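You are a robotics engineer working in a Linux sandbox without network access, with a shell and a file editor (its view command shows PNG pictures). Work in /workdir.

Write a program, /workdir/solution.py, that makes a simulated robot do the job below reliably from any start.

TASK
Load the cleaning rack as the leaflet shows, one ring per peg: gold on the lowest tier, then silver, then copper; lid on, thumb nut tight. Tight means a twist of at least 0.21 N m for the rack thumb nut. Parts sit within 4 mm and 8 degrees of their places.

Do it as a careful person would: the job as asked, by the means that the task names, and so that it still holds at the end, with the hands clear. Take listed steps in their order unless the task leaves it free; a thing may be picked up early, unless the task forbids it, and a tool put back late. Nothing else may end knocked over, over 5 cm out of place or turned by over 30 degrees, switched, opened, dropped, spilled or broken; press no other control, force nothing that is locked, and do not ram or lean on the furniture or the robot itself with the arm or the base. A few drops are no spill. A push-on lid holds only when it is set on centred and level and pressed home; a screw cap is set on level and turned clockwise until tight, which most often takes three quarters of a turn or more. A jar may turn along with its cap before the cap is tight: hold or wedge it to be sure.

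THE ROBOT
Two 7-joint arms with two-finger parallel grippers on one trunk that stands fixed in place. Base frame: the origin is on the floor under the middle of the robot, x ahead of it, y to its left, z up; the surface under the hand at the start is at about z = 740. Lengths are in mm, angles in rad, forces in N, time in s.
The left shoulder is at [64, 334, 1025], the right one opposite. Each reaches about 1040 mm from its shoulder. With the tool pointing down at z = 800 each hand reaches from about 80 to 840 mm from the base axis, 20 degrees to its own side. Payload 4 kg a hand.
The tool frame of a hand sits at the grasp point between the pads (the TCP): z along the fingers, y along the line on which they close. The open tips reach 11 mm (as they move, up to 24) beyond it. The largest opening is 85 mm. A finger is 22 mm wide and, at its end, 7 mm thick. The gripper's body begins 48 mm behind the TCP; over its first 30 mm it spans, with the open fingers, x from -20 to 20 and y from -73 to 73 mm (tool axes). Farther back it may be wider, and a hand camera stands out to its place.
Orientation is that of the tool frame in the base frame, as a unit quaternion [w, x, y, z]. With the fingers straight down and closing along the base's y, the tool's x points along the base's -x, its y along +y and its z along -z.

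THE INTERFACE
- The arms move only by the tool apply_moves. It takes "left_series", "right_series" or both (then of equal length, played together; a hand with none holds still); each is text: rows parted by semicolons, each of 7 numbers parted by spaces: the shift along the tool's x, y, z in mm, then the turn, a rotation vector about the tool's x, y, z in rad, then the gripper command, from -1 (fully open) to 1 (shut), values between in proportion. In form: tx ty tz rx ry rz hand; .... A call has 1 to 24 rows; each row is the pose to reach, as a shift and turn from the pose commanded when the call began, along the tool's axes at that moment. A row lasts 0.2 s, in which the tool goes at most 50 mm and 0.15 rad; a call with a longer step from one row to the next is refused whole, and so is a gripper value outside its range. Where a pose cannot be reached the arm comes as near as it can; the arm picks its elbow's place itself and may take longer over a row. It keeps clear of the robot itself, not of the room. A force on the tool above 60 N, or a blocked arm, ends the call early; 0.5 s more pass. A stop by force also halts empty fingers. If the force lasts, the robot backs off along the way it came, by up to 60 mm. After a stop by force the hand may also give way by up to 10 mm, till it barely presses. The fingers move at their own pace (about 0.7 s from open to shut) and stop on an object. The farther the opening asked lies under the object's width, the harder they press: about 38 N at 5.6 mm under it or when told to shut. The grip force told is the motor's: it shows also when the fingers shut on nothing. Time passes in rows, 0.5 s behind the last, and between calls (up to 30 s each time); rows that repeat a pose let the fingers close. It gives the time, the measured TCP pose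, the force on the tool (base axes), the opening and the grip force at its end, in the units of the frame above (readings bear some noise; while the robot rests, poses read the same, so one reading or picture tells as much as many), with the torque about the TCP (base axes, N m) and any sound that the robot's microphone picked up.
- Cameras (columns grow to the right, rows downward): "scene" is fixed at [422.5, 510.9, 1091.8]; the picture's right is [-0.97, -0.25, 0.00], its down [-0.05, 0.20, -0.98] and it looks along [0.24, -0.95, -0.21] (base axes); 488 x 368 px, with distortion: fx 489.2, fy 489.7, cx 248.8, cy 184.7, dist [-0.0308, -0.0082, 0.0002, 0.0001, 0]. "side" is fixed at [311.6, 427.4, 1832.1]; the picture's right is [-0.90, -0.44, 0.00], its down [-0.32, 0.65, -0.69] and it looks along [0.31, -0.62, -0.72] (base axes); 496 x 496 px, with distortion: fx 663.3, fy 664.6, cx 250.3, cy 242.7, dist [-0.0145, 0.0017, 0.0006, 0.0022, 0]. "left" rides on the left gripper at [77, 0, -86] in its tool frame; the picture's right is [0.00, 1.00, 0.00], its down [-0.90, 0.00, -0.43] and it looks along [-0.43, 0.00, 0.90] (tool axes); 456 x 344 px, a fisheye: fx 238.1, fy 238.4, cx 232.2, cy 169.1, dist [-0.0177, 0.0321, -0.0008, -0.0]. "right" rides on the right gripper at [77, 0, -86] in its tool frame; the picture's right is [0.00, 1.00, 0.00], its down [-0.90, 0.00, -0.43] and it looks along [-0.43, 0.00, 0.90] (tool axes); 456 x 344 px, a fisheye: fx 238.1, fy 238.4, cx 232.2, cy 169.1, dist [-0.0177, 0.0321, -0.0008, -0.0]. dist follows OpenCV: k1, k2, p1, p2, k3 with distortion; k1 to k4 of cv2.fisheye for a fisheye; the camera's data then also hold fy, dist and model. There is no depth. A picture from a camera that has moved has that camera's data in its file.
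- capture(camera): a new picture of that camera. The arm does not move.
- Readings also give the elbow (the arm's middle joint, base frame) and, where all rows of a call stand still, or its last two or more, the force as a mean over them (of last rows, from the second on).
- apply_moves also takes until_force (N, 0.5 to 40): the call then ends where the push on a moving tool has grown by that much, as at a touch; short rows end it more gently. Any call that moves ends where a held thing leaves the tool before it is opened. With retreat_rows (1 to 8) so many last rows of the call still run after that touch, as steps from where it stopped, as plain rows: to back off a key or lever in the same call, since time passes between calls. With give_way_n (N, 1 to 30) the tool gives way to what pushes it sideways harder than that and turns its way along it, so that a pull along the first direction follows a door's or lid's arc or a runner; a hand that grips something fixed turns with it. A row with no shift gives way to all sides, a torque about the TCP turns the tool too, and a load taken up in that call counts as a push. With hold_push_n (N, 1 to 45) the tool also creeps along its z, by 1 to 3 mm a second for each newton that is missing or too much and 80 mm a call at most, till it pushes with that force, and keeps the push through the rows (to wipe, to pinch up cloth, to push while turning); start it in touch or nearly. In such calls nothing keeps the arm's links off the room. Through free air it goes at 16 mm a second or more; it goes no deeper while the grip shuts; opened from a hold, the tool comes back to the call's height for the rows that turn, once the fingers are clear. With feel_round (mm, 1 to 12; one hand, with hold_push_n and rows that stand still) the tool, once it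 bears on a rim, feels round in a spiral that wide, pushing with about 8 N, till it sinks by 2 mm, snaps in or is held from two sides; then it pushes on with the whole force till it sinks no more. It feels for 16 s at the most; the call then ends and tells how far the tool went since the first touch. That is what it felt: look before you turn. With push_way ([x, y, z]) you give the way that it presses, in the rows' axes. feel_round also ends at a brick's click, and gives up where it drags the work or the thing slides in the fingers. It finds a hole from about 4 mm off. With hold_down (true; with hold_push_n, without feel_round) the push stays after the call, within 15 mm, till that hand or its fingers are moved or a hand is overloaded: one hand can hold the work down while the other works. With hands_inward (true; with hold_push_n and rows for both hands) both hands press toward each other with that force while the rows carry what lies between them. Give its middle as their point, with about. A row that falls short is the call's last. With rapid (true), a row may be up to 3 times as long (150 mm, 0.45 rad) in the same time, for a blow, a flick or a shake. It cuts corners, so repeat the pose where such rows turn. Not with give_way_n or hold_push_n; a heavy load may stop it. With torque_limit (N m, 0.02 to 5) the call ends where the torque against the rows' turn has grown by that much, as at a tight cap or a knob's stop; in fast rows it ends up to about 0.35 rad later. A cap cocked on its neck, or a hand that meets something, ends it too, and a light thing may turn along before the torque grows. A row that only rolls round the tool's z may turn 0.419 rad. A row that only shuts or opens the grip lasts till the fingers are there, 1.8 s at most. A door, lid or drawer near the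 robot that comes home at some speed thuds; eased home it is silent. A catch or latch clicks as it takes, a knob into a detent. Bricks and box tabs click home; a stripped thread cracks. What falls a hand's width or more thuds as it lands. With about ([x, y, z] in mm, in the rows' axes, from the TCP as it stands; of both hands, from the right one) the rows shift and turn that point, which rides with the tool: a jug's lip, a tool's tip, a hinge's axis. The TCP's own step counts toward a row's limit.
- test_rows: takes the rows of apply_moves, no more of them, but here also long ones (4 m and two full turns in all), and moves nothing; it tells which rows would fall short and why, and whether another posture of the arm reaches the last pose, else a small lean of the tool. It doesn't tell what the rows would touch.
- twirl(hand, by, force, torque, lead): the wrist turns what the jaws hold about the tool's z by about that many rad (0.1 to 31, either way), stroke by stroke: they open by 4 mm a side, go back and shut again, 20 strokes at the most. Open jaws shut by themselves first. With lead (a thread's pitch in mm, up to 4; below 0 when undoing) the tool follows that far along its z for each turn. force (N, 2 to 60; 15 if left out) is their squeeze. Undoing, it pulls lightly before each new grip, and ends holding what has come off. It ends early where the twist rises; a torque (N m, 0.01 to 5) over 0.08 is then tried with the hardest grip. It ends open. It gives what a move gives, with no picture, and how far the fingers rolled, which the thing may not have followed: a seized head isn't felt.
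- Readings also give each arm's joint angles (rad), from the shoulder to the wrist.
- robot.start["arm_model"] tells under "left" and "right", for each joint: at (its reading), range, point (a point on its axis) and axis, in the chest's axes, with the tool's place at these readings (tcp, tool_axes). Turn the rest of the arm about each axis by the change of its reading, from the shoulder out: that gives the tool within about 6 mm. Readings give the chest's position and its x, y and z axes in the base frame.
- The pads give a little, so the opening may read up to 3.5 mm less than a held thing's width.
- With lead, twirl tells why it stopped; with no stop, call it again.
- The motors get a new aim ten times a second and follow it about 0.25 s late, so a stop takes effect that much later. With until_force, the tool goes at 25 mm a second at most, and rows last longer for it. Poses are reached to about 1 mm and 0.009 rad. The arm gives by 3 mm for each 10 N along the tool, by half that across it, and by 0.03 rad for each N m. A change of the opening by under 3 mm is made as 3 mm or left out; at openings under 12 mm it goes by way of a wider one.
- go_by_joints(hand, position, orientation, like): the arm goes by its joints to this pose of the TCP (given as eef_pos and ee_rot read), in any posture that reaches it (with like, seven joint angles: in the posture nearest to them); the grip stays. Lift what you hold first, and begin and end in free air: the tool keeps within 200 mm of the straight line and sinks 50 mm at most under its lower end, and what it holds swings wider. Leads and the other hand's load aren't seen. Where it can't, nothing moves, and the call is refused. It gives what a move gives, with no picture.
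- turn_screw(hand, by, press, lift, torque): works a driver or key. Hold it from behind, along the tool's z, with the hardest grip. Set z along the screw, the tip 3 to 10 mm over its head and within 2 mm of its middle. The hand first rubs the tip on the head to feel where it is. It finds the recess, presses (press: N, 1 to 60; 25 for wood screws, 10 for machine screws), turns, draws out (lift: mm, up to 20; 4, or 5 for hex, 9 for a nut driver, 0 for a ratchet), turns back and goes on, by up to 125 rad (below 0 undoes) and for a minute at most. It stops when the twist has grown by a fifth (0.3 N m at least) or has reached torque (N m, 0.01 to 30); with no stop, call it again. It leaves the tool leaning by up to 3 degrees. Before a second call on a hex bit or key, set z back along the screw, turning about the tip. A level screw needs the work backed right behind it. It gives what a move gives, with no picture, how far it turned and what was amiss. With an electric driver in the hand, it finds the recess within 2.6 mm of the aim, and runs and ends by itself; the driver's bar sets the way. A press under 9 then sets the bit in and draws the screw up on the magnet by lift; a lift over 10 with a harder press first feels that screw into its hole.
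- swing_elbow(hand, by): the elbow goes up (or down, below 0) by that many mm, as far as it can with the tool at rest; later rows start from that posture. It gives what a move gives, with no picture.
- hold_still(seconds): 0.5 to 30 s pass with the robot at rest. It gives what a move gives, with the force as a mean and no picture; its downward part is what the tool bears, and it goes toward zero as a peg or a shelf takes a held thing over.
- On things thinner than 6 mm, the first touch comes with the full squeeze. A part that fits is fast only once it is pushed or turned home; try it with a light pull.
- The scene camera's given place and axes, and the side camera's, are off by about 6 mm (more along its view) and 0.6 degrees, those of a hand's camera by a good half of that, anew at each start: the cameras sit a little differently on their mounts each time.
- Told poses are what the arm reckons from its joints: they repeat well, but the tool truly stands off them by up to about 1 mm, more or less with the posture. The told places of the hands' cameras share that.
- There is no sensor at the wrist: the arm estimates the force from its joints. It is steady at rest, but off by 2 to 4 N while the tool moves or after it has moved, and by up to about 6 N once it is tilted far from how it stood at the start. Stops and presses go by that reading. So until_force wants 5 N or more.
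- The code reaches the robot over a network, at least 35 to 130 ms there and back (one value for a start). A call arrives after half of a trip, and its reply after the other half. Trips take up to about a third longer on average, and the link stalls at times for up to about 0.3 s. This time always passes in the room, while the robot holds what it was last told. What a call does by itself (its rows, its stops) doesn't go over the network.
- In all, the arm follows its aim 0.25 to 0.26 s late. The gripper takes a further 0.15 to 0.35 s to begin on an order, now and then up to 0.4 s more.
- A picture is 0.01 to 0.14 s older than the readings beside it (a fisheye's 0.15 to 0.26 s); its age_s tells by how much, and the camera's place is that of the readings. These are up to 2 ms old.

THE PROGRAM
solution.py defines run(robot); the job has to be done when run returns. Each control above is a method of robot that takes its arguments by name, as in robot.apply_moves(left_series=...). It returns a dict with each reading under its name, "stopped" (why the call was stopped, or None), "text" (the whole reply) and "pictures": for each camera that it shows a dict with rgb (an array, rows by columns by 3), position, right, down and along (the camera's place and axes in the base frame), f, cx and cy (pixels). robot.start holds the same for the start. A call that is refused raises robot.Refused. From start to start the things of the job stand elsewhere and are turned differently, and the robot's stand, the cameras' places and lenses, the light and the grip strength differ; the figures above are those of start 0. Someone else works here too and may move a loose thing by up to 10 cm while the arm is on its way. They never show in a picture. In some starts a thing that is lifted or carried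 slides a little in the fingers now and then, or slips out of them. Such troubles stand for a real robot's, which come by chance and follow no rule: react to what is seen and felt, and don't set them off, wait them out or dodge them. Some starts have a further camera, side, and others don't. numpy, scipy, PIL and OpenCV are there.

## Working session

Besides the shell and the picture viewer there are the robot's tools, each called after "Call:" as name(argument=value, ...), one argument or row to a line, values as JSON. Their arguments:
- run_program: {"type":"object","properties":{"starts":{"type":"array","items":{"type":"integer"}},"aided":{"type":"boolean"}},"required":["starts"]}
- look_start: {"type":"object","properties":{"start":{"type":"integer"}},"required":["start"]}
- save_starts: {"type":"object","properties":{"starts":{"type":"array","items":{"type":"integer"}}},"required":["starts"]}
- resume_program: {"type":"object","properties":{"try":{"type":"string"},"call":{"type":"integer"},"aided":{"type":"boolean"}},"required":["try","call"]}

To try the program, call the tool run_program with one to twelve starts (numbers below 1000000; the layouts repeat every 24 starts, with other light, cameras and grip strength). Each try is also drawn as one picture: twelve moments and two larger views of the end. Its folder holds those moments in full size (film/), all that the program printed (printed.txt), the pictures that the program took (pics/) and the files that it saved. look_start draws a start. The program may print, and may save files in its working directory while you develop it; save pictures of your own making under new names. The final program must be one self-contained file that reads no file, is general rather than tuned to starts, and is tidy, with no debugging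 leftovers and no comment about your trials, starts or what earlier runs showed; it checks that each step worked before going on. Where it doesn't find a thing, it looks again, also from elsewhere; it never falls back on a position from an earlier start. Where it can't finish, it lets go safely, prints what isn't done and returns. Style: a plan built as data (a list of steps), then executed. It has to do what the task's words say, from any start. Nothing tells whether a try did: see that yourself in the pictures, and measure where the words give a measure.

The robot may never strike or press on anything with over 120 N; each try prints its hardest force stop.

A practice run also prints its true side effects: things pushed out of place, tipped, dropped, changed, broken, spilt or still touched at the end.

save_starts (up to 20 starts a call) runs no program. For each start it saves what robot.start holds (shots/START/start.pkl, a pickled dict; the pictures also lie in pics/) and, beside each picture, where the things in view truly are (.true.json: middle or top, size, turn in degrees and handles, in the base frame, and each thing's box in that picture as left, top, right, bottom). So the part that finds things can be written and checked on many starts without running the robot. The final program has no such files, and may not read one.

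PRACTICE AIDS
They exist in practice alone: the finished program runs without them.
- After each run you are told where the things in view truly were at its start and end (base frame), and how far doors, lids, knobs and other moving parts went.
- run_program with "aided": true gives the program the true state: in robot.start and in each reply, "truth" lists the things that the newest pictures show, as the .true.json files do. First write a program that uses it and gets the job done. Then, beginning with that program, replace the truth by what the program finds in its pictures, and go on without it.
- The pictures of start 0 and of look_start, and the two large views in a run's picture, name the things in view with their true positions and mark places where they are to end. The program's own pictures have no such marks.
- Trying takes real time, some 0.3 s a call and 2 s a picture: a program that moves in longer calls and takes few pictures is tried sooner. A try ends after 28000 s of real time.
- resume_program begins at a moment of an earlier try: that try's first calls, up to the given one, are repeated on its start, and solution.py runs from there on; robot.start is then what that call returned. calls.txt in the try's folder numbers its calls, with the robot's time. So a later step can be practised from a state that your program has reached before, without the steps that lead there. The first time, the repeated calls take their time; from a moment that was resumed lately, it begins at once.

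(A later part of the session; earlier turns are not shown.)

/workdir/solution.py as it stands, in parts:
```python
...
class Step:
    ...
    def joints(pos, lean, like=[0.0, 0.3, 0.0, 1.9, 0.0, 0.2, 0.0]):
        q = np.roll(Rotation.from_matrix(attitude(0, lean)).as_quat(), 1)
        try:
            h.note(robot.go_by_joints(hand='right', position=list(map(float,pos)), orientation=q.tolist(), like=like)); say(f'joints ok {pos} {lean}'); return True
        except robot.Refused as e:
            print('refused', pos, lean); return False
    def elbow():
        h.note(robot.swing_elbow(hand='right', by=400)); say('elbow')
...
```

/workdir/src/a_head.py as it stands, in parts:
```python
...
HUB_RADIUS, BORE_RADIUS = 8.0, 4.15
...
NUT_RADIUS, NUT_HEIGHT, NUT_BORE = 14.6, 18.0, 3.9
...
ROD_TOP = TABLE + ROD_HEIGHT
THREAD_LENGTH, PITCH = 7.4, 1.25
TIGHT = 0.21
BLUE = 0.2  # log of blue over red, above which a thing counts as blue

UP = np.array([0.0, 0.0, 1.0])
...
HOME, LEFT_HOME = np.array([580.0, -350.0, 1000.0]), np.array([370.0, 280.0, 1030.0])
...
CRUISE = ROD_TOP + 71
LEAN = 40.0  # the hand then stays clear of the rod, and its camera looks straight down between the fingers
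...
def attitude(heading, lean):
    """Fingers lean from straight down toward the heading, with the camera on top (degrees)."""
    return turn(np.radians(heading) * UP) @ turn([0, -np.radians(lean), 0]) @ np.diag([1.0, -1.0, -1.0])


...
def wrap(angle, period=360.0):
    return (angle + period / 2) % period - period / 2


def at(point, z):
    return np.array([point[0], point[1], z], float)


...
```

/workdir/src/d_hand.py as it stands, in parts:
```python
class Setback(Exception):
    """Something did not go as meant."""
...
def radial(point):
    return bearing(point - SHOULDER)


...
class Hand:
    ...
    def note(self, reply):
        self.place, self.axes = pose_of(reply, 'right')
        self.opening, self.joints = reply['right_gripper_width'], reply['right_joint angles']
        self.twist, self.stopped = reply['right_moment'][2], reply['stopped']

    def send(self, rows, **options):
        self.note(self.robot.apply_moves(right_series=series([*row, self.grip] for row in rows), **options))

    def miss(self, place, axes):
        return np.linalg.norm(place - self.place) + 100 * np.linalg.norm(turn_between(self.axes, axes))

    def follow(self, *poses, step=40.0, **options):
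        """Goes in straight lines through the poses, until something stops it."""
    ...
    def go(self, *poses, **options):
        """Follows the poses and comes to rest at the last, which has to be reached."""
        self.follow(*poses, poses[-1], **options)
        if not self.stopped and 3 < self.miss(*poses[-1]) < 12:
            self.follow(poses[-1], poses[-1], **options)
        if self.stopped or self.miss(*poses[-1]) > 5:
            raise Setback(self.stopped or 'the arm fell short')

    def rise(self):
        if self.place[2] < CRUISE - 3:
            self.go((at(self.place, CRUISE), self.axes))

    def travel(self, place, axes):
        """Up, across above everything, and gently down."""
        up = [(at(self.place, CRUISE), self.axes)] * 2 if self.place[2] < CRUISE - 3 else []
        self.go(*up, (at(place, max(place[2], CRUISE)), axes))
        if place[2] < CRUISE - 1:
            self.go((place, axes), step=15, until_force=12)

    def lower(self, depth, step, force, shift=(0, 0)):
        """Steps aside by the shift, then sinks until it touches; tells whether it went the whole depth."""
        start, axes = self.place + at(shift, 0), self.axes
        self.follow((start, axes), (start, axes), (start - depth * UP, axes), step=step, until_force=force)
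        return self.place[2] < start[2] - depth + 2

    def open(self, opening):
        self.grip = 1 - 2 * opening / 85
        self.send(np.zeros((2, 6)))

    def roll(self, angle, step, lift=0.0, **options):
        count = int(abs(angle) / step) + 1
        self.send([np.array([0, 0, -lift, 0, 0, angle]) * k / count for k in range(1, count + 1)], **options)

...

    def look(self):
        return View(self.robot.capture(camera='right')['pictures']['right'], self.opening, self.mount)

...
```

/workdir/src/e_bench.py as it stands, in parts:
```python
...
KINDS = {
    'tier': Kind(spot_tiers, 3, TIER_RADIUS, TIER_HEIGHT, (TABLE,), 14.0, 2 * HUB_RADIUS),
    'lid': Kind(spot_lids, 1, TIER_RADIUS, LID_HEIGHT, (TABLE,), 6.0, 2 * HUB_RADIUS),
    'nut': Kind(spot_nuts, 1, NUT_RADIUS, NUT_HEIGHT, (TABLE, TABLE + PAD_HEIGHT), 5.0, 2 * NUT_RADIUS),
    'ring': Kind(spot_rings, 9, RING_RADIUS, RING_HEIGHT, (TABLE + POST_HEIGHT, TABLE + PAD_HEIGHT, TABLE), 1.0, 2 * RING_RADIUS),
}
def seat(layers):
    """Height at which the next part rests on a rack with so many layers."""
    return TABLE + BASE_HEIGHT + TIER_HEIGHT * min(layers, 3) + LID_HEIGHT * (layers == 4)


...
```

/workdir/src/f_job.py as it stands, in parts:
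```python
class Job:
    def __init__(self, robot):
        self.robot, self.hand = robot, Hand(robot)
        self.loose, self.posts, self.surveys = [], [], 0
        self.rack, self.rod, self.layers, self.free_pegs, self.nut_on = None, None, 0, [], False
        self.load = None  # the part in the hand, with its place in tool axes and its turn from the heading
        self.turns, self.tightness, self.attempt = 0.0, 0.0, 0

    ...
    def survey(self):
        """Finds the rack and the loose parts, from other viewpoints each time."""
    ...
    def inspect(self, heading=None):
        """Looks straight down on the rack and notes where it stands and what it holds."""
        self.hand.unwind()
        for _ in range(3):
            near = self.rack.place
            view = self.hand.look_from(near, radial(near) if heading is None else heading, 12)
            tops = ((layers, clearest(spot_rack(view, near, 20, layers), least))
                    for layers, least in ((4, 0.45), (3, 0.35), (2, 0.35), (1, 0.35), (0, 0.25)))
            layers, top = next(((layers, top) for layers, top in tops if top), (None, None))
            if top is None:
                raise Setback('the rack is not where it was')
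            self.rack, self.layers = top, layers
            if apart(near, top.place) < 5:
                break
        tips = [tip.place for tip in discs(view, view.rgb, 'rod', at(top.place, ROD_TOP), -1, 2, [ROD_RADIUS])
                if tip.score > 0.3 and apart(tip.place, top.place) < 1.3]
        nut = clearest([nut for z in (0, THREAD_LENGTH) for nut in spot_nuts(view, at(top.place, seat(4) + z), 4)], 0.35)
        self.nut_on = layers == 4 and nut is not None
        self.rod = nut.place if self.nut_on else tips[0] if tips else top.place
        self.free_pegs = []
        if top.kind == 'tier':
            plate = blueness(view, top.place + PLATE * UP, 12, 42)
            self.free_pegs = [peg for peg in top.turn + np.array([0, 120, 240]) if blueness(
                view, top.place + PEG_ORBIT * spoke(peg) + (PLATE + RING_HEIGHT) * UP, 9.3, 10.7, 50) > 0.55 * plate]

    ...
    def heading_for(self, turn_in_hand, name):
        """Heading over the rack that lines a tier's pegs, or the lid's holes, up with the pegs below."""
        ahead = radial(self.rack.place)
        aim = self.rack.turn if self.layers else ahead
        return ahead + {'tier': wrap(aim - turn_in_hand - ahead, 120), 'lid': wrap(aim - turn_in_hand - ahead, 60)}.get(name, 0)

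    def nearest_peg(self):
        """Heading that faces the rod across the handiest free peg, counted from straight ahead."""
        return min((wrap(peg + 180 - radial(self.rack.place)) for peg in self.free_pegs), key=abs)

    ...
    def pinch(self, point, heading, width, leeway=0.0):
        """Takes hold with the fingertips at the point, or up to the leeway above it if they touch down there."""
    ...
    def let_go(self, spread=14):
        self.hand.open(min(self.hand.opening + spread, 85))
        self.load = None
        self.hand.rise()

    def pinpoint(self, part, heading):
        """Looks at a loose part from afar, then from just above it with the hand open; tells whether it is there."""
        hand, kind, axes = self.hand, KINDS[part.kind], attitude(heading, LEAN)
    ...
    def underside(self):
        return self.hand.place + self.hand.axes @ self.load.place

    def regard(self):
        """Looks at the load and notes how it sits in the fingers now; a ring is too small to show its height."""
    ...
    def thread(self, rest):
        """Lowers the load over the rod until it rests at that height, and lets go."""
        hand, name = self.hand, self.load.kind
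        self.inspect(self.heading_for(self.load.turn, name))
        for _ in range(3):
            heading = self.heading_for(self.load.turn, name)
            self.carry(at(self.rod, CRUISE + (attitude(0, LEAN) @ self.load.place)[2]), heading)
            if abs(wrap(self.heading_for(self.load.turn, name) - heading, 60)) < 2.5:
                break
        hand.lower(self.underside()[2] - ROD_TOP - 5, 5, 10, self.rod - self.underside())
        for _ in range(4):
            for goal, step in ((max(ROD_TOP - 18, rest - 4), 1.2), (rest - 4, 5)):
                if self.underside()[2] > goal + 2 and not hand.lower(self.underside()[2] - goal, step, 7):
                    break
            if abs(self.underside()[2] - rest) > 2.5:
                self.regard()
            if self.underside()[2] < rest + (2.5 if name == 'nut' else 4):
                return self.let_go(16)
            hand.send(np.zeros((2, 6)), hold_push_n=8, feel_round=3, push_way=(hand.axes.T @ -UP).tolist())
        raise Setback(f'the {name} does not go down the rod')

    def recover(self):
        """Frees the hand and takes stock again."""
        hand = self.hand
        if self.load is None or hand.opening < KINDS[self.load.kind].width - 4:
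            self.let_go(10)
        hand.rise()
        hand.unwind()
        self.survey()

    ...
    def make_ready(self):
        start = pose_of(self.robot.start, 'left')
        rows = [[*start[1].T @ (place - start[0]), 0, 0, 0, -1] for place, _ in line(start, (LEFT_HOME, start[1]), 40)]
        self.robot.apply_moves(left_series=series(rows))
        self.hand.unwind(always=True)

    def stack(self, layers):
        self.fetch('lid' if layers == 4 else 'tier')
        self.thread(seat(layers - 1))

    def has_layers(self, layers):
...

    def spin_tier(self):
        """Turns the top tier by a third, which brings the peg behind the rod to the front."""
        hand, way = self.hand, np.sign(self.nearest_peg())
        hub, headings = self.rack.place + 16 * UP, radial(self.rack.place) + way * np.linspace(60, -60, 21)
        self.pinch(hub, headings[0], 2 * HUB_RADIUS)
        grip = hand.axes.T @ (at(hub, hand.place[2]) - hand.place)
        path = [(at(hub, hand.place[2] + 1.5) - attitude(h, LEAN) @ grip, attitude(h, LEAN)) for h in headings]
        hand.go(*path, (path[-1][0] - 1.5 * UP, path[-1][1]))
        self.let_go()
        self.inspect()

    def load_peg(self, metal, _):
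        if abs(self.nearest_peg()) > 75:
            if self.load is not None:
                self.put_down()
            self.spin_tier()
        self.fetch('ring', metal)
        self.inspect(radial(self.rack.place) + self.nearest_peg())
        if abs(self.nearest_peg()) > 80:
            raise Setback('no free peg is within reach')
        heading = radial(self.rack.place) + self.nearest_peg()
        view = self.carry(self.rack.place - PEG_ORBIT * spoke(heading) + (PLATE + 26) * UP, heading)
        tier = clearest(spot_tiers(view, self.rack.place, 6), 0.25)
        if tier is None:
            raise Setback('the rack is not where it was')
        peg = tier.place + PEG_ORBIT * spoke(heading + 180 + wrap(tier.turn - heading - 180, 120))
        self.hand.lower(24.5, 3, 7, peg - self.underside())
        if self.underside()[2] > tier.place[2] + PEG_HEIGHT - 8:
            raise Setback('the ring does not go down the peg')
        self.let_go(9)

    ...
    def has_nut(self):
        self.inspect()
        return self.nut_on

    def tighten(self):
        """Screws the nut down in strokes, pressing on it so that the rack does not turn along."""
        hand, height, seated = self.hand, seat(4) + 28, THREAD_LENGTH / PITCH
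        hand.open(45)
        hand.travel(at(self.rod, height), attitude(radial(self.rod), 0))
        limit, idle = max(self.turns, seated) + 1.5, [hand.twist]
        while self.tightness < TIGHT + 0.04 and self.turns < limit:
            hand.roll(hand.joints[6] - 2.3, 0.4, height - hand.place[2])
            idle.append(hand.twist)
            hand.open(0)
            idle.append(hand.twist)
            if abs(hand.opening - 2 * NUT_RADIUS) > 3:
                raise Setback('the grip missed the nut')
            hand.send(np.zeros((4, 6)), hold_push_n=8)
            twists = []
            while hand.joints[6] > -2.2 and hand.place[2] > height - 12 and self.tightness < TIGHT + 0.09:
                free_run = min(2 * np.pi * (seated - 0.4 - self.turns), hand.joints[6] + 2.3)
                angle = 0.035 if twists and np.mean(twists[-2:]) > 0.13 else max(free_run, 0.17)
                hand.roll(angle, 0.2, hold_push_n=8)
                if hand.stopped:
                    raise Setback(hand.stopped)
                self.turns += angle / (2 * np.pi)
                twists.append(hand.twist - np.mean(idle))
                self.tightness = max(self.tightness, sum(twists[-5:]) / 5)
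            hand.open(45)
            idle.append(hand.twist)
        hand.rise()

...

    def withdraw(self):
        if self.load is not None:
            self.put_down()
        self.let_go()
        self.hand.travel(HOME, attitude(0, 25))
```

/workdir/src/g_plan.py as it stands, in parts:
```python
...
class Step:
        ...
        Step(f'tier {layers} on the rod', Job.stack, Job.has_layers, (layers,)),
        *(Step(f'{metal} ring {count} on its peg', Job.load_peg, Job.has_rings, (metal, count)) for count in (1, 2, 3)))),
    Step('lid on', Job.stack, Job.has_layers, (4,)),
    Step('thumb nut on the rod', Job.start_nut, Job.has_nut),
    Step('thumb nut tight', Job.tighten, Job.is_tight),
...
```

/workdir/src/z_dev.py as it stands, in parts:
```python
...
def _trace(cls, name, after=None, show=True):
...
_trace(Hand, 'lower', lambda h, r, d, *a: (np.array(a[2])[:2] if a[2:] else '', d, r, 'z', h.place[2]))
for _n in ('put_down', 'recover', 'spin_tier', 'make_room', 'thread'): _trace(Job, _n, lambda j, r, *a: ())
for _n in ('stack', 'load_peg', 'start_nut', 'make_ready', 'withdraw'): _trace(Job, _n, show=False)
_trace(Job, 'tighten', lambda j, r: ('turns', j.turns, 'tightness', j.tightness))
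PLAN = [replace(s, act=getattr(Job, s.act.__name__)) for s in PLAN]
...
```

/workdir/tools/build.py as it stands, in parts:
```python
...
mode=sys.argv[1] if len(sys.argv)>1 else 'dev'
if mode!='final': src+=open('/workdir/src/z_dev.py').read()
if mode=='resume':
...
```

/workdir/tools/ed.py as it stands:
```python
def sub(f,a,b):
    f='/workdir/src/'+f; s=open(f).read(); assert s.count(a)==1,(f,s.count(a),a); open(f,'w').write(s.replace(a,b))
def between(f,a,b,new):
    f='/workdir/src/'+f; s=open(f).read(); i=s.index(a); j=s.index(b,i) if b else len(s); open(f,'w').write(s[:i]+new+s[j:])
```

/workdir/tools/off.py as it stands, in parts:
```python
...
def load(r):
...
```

```bash
cd /workdir && grep -h "tighten turns" runs/02[12]*/out.txt | awk '{printf "%s ", $5}'; python3 - <<'E'
exec(open('/workdir/tools/ed.py').read())
h='d_hand.py'
sub(h,"self.opening, self.joints = reply['right_gripper_width'], reply['right_joint angles']","self.opening, self.joints = reply['right_gripper_width'], np.array(reply['right_joint angles'])")
sub(h,"3 < self.miss(*poses[-1]) < 12","3 < self.miss(*poses[-1]) < 25")
between(h,"    def travel(","    def lower(",'''    def travel(self, place, axes):
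        """Up, across above everything, and gently down."""
        self.rise()
        if self.is_wound():
            self.unwind()
        self.go((at(place, max(place[2], CRUISE)), axes))
        if place[2] < CRUISE - 1:
            self.go((place, axes), step=15, until_force=12)

''')
between(h,"    def roll(","    def look(",'''    def roll(self, angle, step, lift=0.0, rest=0, **options):
        """Lifts, turns about the fingers, and rests for so many rows, over which the twist is averaged."""
        angles = np.linspace(0, angle, int(abs(angle) / step) + 2)[lift == 0:]
        self.send([[0, 0, -lift, 0, 0, turned] for turned in [*angles, *[angle] * rest]], **options)

    def is_wound(self):
        flipped = self.joints[5] < -0.5 and abs(self.joints[4]) > 1.0
        return flipped or np.abs(self.joints[[2, 4, 6]]).max() > 1.8

    def unwind(self):
        """Takes up the plain posture; a flipped wrist is first brought round by a steep lean and a high elbow."""
        plain = dict(hand='right', position=HOME.tolist(), like=[0.0, 0.3, 0.0, 1.8, 0.0, 0.6, 0.0],
                     orientation=np.roll(Rotation.from_matrix(attitude(0, 25)).as_quat(), 1).tolist())
        self.follow((HOME, self.axes))
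        try:
            self.note(self.robot.go_by_joints(**plain))
        except self.robot.Refused:
            self.follow((HOME, attitude(0, 60)))
            self.note(self.robot.swing_elbow(hand='right', by=400))
            self.note(self.robot.go_by_joints(**plain))

''')
sub(h,"[lift == 0:]","[int(lift == 0):]")
j='f_job.py'
sub(j,"        self.hand.unwind()\n        for _ in range(3):\n            near","        for _ in range(3):\n            near")
sub(j,"self.hand.unwind(always=True)","self.hand.unwind()")
sub(j,'''        hand.rise()
        hand.unwind()
        self.survey()
''','''        hand.rise()
        hand.unwind()
        self.survey()
''')
between(j,"        for _ in range(4):\n            for goal, step","    def recover",'''        for _ in range(4):
            for goal, step in ((max(ROD_TOP - 18, rest - 4), 1.2), (rest - 4, 5)):
                if gap() > leeway and self.underside()[2] > goal + 2 and not hand.lower(self.underside()[2] - goal, step, 7):
                    break
            if abs(gap()) > 2.5:
                self.regard()
            if gap() <= leeway:
                self.layers += name != 'nut'
                return self.let_go(16)
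            hand.send(np.zeros((2, 6)), hold_push_n=8, feel_round=3, push_way=(hand.axes.T @ -UP).tolist())
        raise Setback(f'the {name} does not go down the rod')

''')
sub(j,'''        hand, name = self.hand, self.load.kind
        self.inspect(self.heading_for(self.load.turn, name))
''','''        hand, name = self.hand, self.load.kind
        leeway = 2.5 if name == 'nut' else 4.0

        def gap():
            return self.underside()[2] - rest

        self.inspect(self.heading_for(self.load.turn, name))
''')
between(j,"    def spin_tier(","    def load_peg",'''    def turn_top(self, angle):
        """Turns the top layer on the rod by its hub."""
        hand = self.hand
        hub = self.rack.place + (KINDS[self.rack.kind].grip + 2) * UP
        headings = radial(hub) + np.linspace(-angle / 2, angle / 2, 21)
        self.pinch(hub, headings[0], 2 * HUB_RADIUS)
        grip = hand.axes.T @ (at(hub, hand.place[2]) - hand.place)
        path = [(at(hub, hand.place[2] + 1.5) - attitude(h, LEAN) @ grip, attitude(h, LEAN)) for h in headings]
        hand.go(*path, (path[-1][0] - 1.5 * UP, path[-1][1]))
        self.let_go()
        self.inspect()

    def line_up(self):
        """Turns the top layer in line with the tier under it."""
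        for _ in range(2 if self.layers > 1 else 0):
            off = wrap(self.turn_below - self.rack.turn, 120 if self.rack.kind == 'tier' else 60)
            if abs(off) > 4:
                self.turn_top(off)

''')
sub(j,"            self.spin_tier()\n","            self.turn_top(-120 * np.sign(self.nearest_peg()))\n")
sub(j,"        self.thread(seat(layers - 1))\n","        self.thread(seat(layers - 1))\n")
sub(j,"                self.layers += name != 'nut'\n","                self.layers, self.turn_below = self.layers + (name != 'nut'), self.rack.turn\n")
sub(j,"self.turns, self.tightness, self.attempt = 0.0, 0.0, 0","self.turn_below, self.turns, self.tightness, self.attempt = 0.0, 0.0, 0.0, 0")
between(j,"    def tighten(","    def withdraw",'''    def stroke(self):
        """Turns the gripped nut till the wrist runs out or the twist has risen well; gives the twist then read."""
        hand, floor = self.hand, self.hand.place[2] - 6
        hand.roll(0, 1, rest=5, hold_push_n=PRESS)
        idle, twist, taut = hand.twist, 0.0, 0.0
        while hand.joints[6] > -2.2 and hand.place[2] > floor and twist < 1.8 * TIGHT and taut < 0.3:
            free_run = min(2 * np.pi * (THREAD_LENGTH / PITCH - 0.4 - self.turns), hand.joints[6] + 2.3, 3.5)
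            angle = 0.06 if twist > 0.5 * TIGHT else max(free_run, 0.17)
            hand.roll(angle, 0.2, rest=5, hold_push_n=PRESS)
            if hand.stopped:
                raise Setback(hand.stopped)
            self.turns += angle / (2 * np.pi)
            taut += angle * (twist > 0.85 * TIGHT)
            twist = hand.twist - idle
        hand.roll(0, 1, rest=8, hold_push_n=PRESS)
        return hand.twist

    def tighten(self):
        """Screws the nut down in strokes, pressing on it so that the rack does not turn along."""
        hand, height = self.hand, seat(4) + 28
        hand.open(45)
        hand.travel(at(self.rod, height), attitude(radial(self.rod), 0))
        for _ in range(14):
            hand.roll(hand.joints[6] - 2.3, 0.4, lift=height - hand.place[2])
            hand.open(0)
            if abs(hand.opening - 2 * NUT_RADIUS) > 3:
                raise Setback('the grip missed the nut')
            held = self.stroke()
            hand.open(45)
            hand.roll(0, 1, rest=8)
            self.tightness = held - hand.twist
            if self.tightness >= SURELY_TIGHT:
                break
        hand.rise()

    def is_tight(self):
        return self.has_nut() and self.tightness >= SURELY_TIGHT - 0.015 * self.attempt

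''')
sub('a_head.py',"TIGHT = 0.21\n","TIGHT, SURELY_TIGHT = 0.21, 0.29\nPRESS = 8.0\n")
sub('g_plan.py','''for count in (1, 2, 3)))),
    Step('lid on', Job.stack, Job.has_layers, (4,)),
''','''for count in (1, 2, 3)),
        Step(f'tier {layers} in line', Job.line_up))),
    Step('lid on', Job.stack, Job.has_layers, (4,)),
    Step('lid in line', Job.line_up),
''')
z='z_dev.py'
sub(z,"'spin_tier', ","'turn_top', ")
sub(z,"'make_ready', 'withdraw')","'make_ready', 'withdraw', 'line_up')")
sub(z,"_trace(Job, 'tighten',","_trace(Hand, 'unwind', lambda h, r: (np.degrees(h.joints).round(),))\n_trace(Job, 'tighten',")
E
python3 tools/build.py resume 022_start6 'thumb nut tight'
```

```text
6.19 7.32 8.01 8.07 6.06 6.37 6.44 6.11 6.09 6.25 6.06 6.09 6.12 call 356
resume 1101 lines
```

```bash
cd /workdir; wc -l src/*.py solution.py; cat src/a_head.py src/d_hand.py
```

```text
    71 src/a_head.py
   160 src/b_view.py
    93 src/c_spot.py
   139 src/d_hand.py
    45 src/e_bench.py
   398 src/f_job.py
    56 src/g_plan.py
   132 src/z_dev.py
  1101 solution.py
  2195 total
from dataclasses import dataclass, replace

import cv2
import numpy as np
from scipy.optimize import least_squares
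from scipy.spatial.transform import Rotation

TABLE = 740.0
TIER_RADIUS, TIER_HEIGHT, PLATE = 45.8, 31.0, 3.0
HUB_RADIUS, BORE_RADIUS = 8.0, 4.15
PEG_ORBIT, PEG_HEIGHT = 31.0, 22.5
LID_HEIGHT = 17.0
BASE_RADIUS, BASE_HEIGHT, ROD_RADIUS, ROD_HEIGHT = 48.0, 12.0, 3.5, 134.0
NUT_RADIUS, NUT_HEIGHT, NUT_BORE = 14.6, 18.0, 3.9
RING_RADIUS, RING_BORE, RING_HEIGHT = 11.0, 8.9, 8.0
PAD_HEIGHT, POST_HEIGHT = 8.0, 16.0
TIER_HOLES = [(r, s * a + 120 * k) for r, a in ((27.0, 38.0), (40.0, 32.0)) for s in (-1, 1) for k in range(3)]
LID_HOLES = [(22.0, 60 * k) for k in range(6)] + [(38.0, 15 + 30 * k) for k in range(12)]
ROD_TOP = TABLE + ROD_HEIGHT
THREAD_LENGTH, PITCH = 7.4, 1.25
TIGHT, SURELY_TIGHT = 0.21, 0.29
PRESS = 8.0
BLUE = 0.2  # log of blue over red, above which a thing counts as blue

UP = np.array([0.0, 0.0, 1.0])
CAMERA = np.array([77.0, 0.0, -86.0])
SHOULDER, WRIST = np.array([62.0, -334.0, 1025.0]), 310.0
HOME, LEFT_HOME = np.array([580.0, -350.0, 1000.0]), np.array([370.0, 280.0, 1030.0])
BENCH = np.array([[495.0, -760.0], [900.0, -20.0]])
CRUISE = ROD_TOP + 71
LEAN = 40.0  # the hand then stays clear of the rod, and its camera looks straight down between the fingers


def turn(vector):
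    return Rotation.from_rotvec(vector).as_matrix()


def turn_between(a, b):
    """Rotation vector, in a's axes, that takes attitude a to attitude b."""
    return Rotation.from_matrix(a.T @ b).as_rotvec()


def attitude(heading, lean):
    """Fingers lean from straight down toward the heading, with the camera on top (degrees)."""
    return turn(np.radians(heading) * UP) @ turn([0, -np.radians(lean), 0]) @ np.diag([1.0, -1.0, -1.0])


def spoke(degrees):
    a = np.radians(degrees)
    return np.stack([np.cos(a), np.sin(a), np.zeros_like(a)], -1)


def bearing(vector):
    return np.degrees(np.arctan2(vector[1], vector[0]))


def wrap(angle, period=360.0):
    return (angle + period / 2) % period - period / 2


def at(point, z):
    return np.array([point[0], point[1], z], float)


def apart(a, b):
    return float(np.hypot(a[0] - b[0], a[1] - b[1]))


def tip_reach(opening):
    """How far the fingertips stand beyond the TCP."""
    return np.sqrt(57.15 ** 2 - (opening / 2 - 5) ** 2) - 32.6


class Setback(Exception):
    """Something did not go as meant."""


def pose_of(reply, side):
    return (np.array(reply[f'{side}_eef_pos'], float),
            Rotation.from_quat(np.roll(reply[f'{side}_ee_rot'], -1)).as_matrix())


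def line(start, end, step):
    """Poses from start to end that are close enough together to be rows."""
    shift, twist = end[0] - start[0], turn_between(start[1], end[1])
    count = max(1, int(np.ceil(max(np.linalg.norm(shift) / step, np.linalg.norm(twist) / 0.12))))
    return [(start[0] + shift * k / count, start[1] @ turn(twist * k / count)) for k in range(1, count + 1)]


def series(rows):
    return '; '.join(' '.join(f'{value:.4f}' for value in row) for row in rows)


def radial(point):
    return bearing(point - SHOULDER)


def within_reach(place, axes):
    return 255 < np.linalg.norm(place - WRIST * axes[:, 2] - SHOULDER) < 728


def lowest_corner(width):
    """The lowest point of a leaning hand's fingertips, in tool axes."""
    return np.array([-11.0, 0.0, tip_reach(width)])


def clearance(place, axes, opening, things):
    """Least gap between the hand at this pose and upright cylinders, each (middle, radius, top)."""
    half, tip = opening / 2, tip_reach(opening)
    boxes = np.array([[(-11, half, tip - 20), (11, half + 10, tip)], [(-11, half, -48), (11, half + 16, tip - 20)],
                      [(-19, half, -48), (19, half + 27, tip - 42)], [(-20, 0, -90), (20, 66, -48)],
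                      [(-42, 0, -WRIST), (42, 44, -78)], [(0, 0, -120), (100, 25, -72)]])
    points = np.vstack([at(middle, z) + share * radius * spoke(np.arange(0, 360, 15.0))
                        for middle, radius, top in things for share in (0.5, 1) for z in np.arange(top, TABLE, -8)])
    local = (points - place) @ axes
    local[:, 1] = np.abs(local[:, 1])
    gaps = np.maximum(boxes[:, 0] - local[:, None], local[:, None] - boxes[:, 1])
    return np.linalg.norm(gaps.clip(0), axis=2).min()


class Hand:
    """The right hand, moved in the base frame."""

    def __init__(self, robot):
        self.robot, self.mount, self.grip = robot, np.zeros(6), 0.0
        self.note(robot.start)

    def note(self, reply):
        self.place, self.axes = pose_of(reply, 'right')
        self.opening, self.joints = reply['right_gripper_width'], np.array(reply['right_joint angles'])
        self.twist, self.stopped = reply['right_moment'][2], reply['stopped']

    def send(self, rows, **options):
        self.note(self.robot.apply_moves(right_series=series([*row, self.grip] for row in rows), **options))

    def miss(self, place, axes):
        return np.linalg.norm(place - self.place) + 100 * np.linalg.norm(turn_between(self.axes, axes))

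    def follow(self, *poses, step=40.0, **options):
        """Goes in straight lines through the poses, until something stops it."""
        path = [(self.place, self.axes)]
        for pose in poses:
            path += line(path[-1], pose, step)
        for first in range(1, len(path), 24):
            batch = path[first:first + 24]
            self.send([[*self.axes.T @ (place - self.place), *turn_between(self.axes, axes)] for place, axes in batch], **options)
            if self.stopped or self.miss(*batch[-1]) > 12:
                return

    def go(self, *poses, **options):
        """Follows the poses and comes to rest at the last, which has to be reached."""
        self.follow(*poses, poses[-1], **options)
        if not self.stopped and 3 < self.miss(*poses[-1]) < 25:
            self.follow(poses[-1], poses[-1], **options)
        if self.stopped or self.miss(*poses[-1]) > 5:
            raise Setback(self.stopped or 'the arm fell short')

    def rise(self):
        if self.place[2] < CRUISE - 3:
            self.go((at(self.place, CRUISE), self.axes))

    def travel(self, place, axes):
        """Up, across above everything, and gently down."""
        self.rise()
        if self.is_wound():
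            self.unwind()
        self.go((at(place, max(place[2], CRUISE)), axes))
        if place[2] < CRUISE - 1:
            self.go((place, axes), step=15, until_force=12)

    def lower(self, depth, step, force, shift=(0, 0)):
        """Steps aside by the shift, then sinks until it touches; tells whether it went the whole depth."""
        start, axes = self.place + at(shift, 0), self.axes
        self.follow((start, axes), (start, axes), (start - depth * UP, axes), step=step, until_force=force)
        return self.place[2] < start[2] - depth + 2

    def open(self, opening):
        self.grip = 1 - 2 * opening / 85
        self.send(np.zeros((2, 6)))

    def roll(self, angle, step, lift=0.0, rest=0, **options):
        """Lifts, turns about the fingers, and rests for so many rows, over which the twist is averaged."""
        angles = np.linspace(0, angle, int(abs(angle) / step) + 2)[int(lift == 0):]
        self.send([[0, 0, -lift, 0, 0, turned] for turned in [*angles, *[angle] * rest]], **options)

    def is_wound(self):
        flipped = self.joints[5] < -0.5 and abs(self.joints[4]) > 1.0
        return flipped or np.abs(self.joints[[2, 4, 6]]).max() > 1.8

    def unwind(self):
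        """Takes up the plain posture; a flipped wrist is first brought round by a steep lean and a high elbow."""
        plain = dict(hand='right', position=HOME.tolist(), like=[0.0, 0.3, 0.0, 1.8, 0.0, 0.6, 0.0],
                     orientation=np.roll(Rotation.from_matrix(attitude(0, 25)).as_quat(), 1).tolist())
        self.follow((HOME, self.axes))
        try:
            self.note(self.robot.go_by_joints(**plain))
        except self.robot.Refused:
            self.follow((HOME, attitude(0, 60)))
            self.note(self.robot.swing_elbow(hand='right', by=400))
            self.note(self.robot.go_by_joints(**plain))

    def look(self):
        return View(self.robot.capture(camera='right')['pictures']['right'], self.opening, self.mount)

    def look_from(self, point, heading, lean, height=None):
        """A picture from straight above the point, with the hand at cruising height unless a camera height is given."""
        axes = attitude(heading, lean)
        place = at(point, height or 0.0) - axes @ CAMERA
        self.travel(place if height else at(place, CRUISE), axes)
        return self.look()
```

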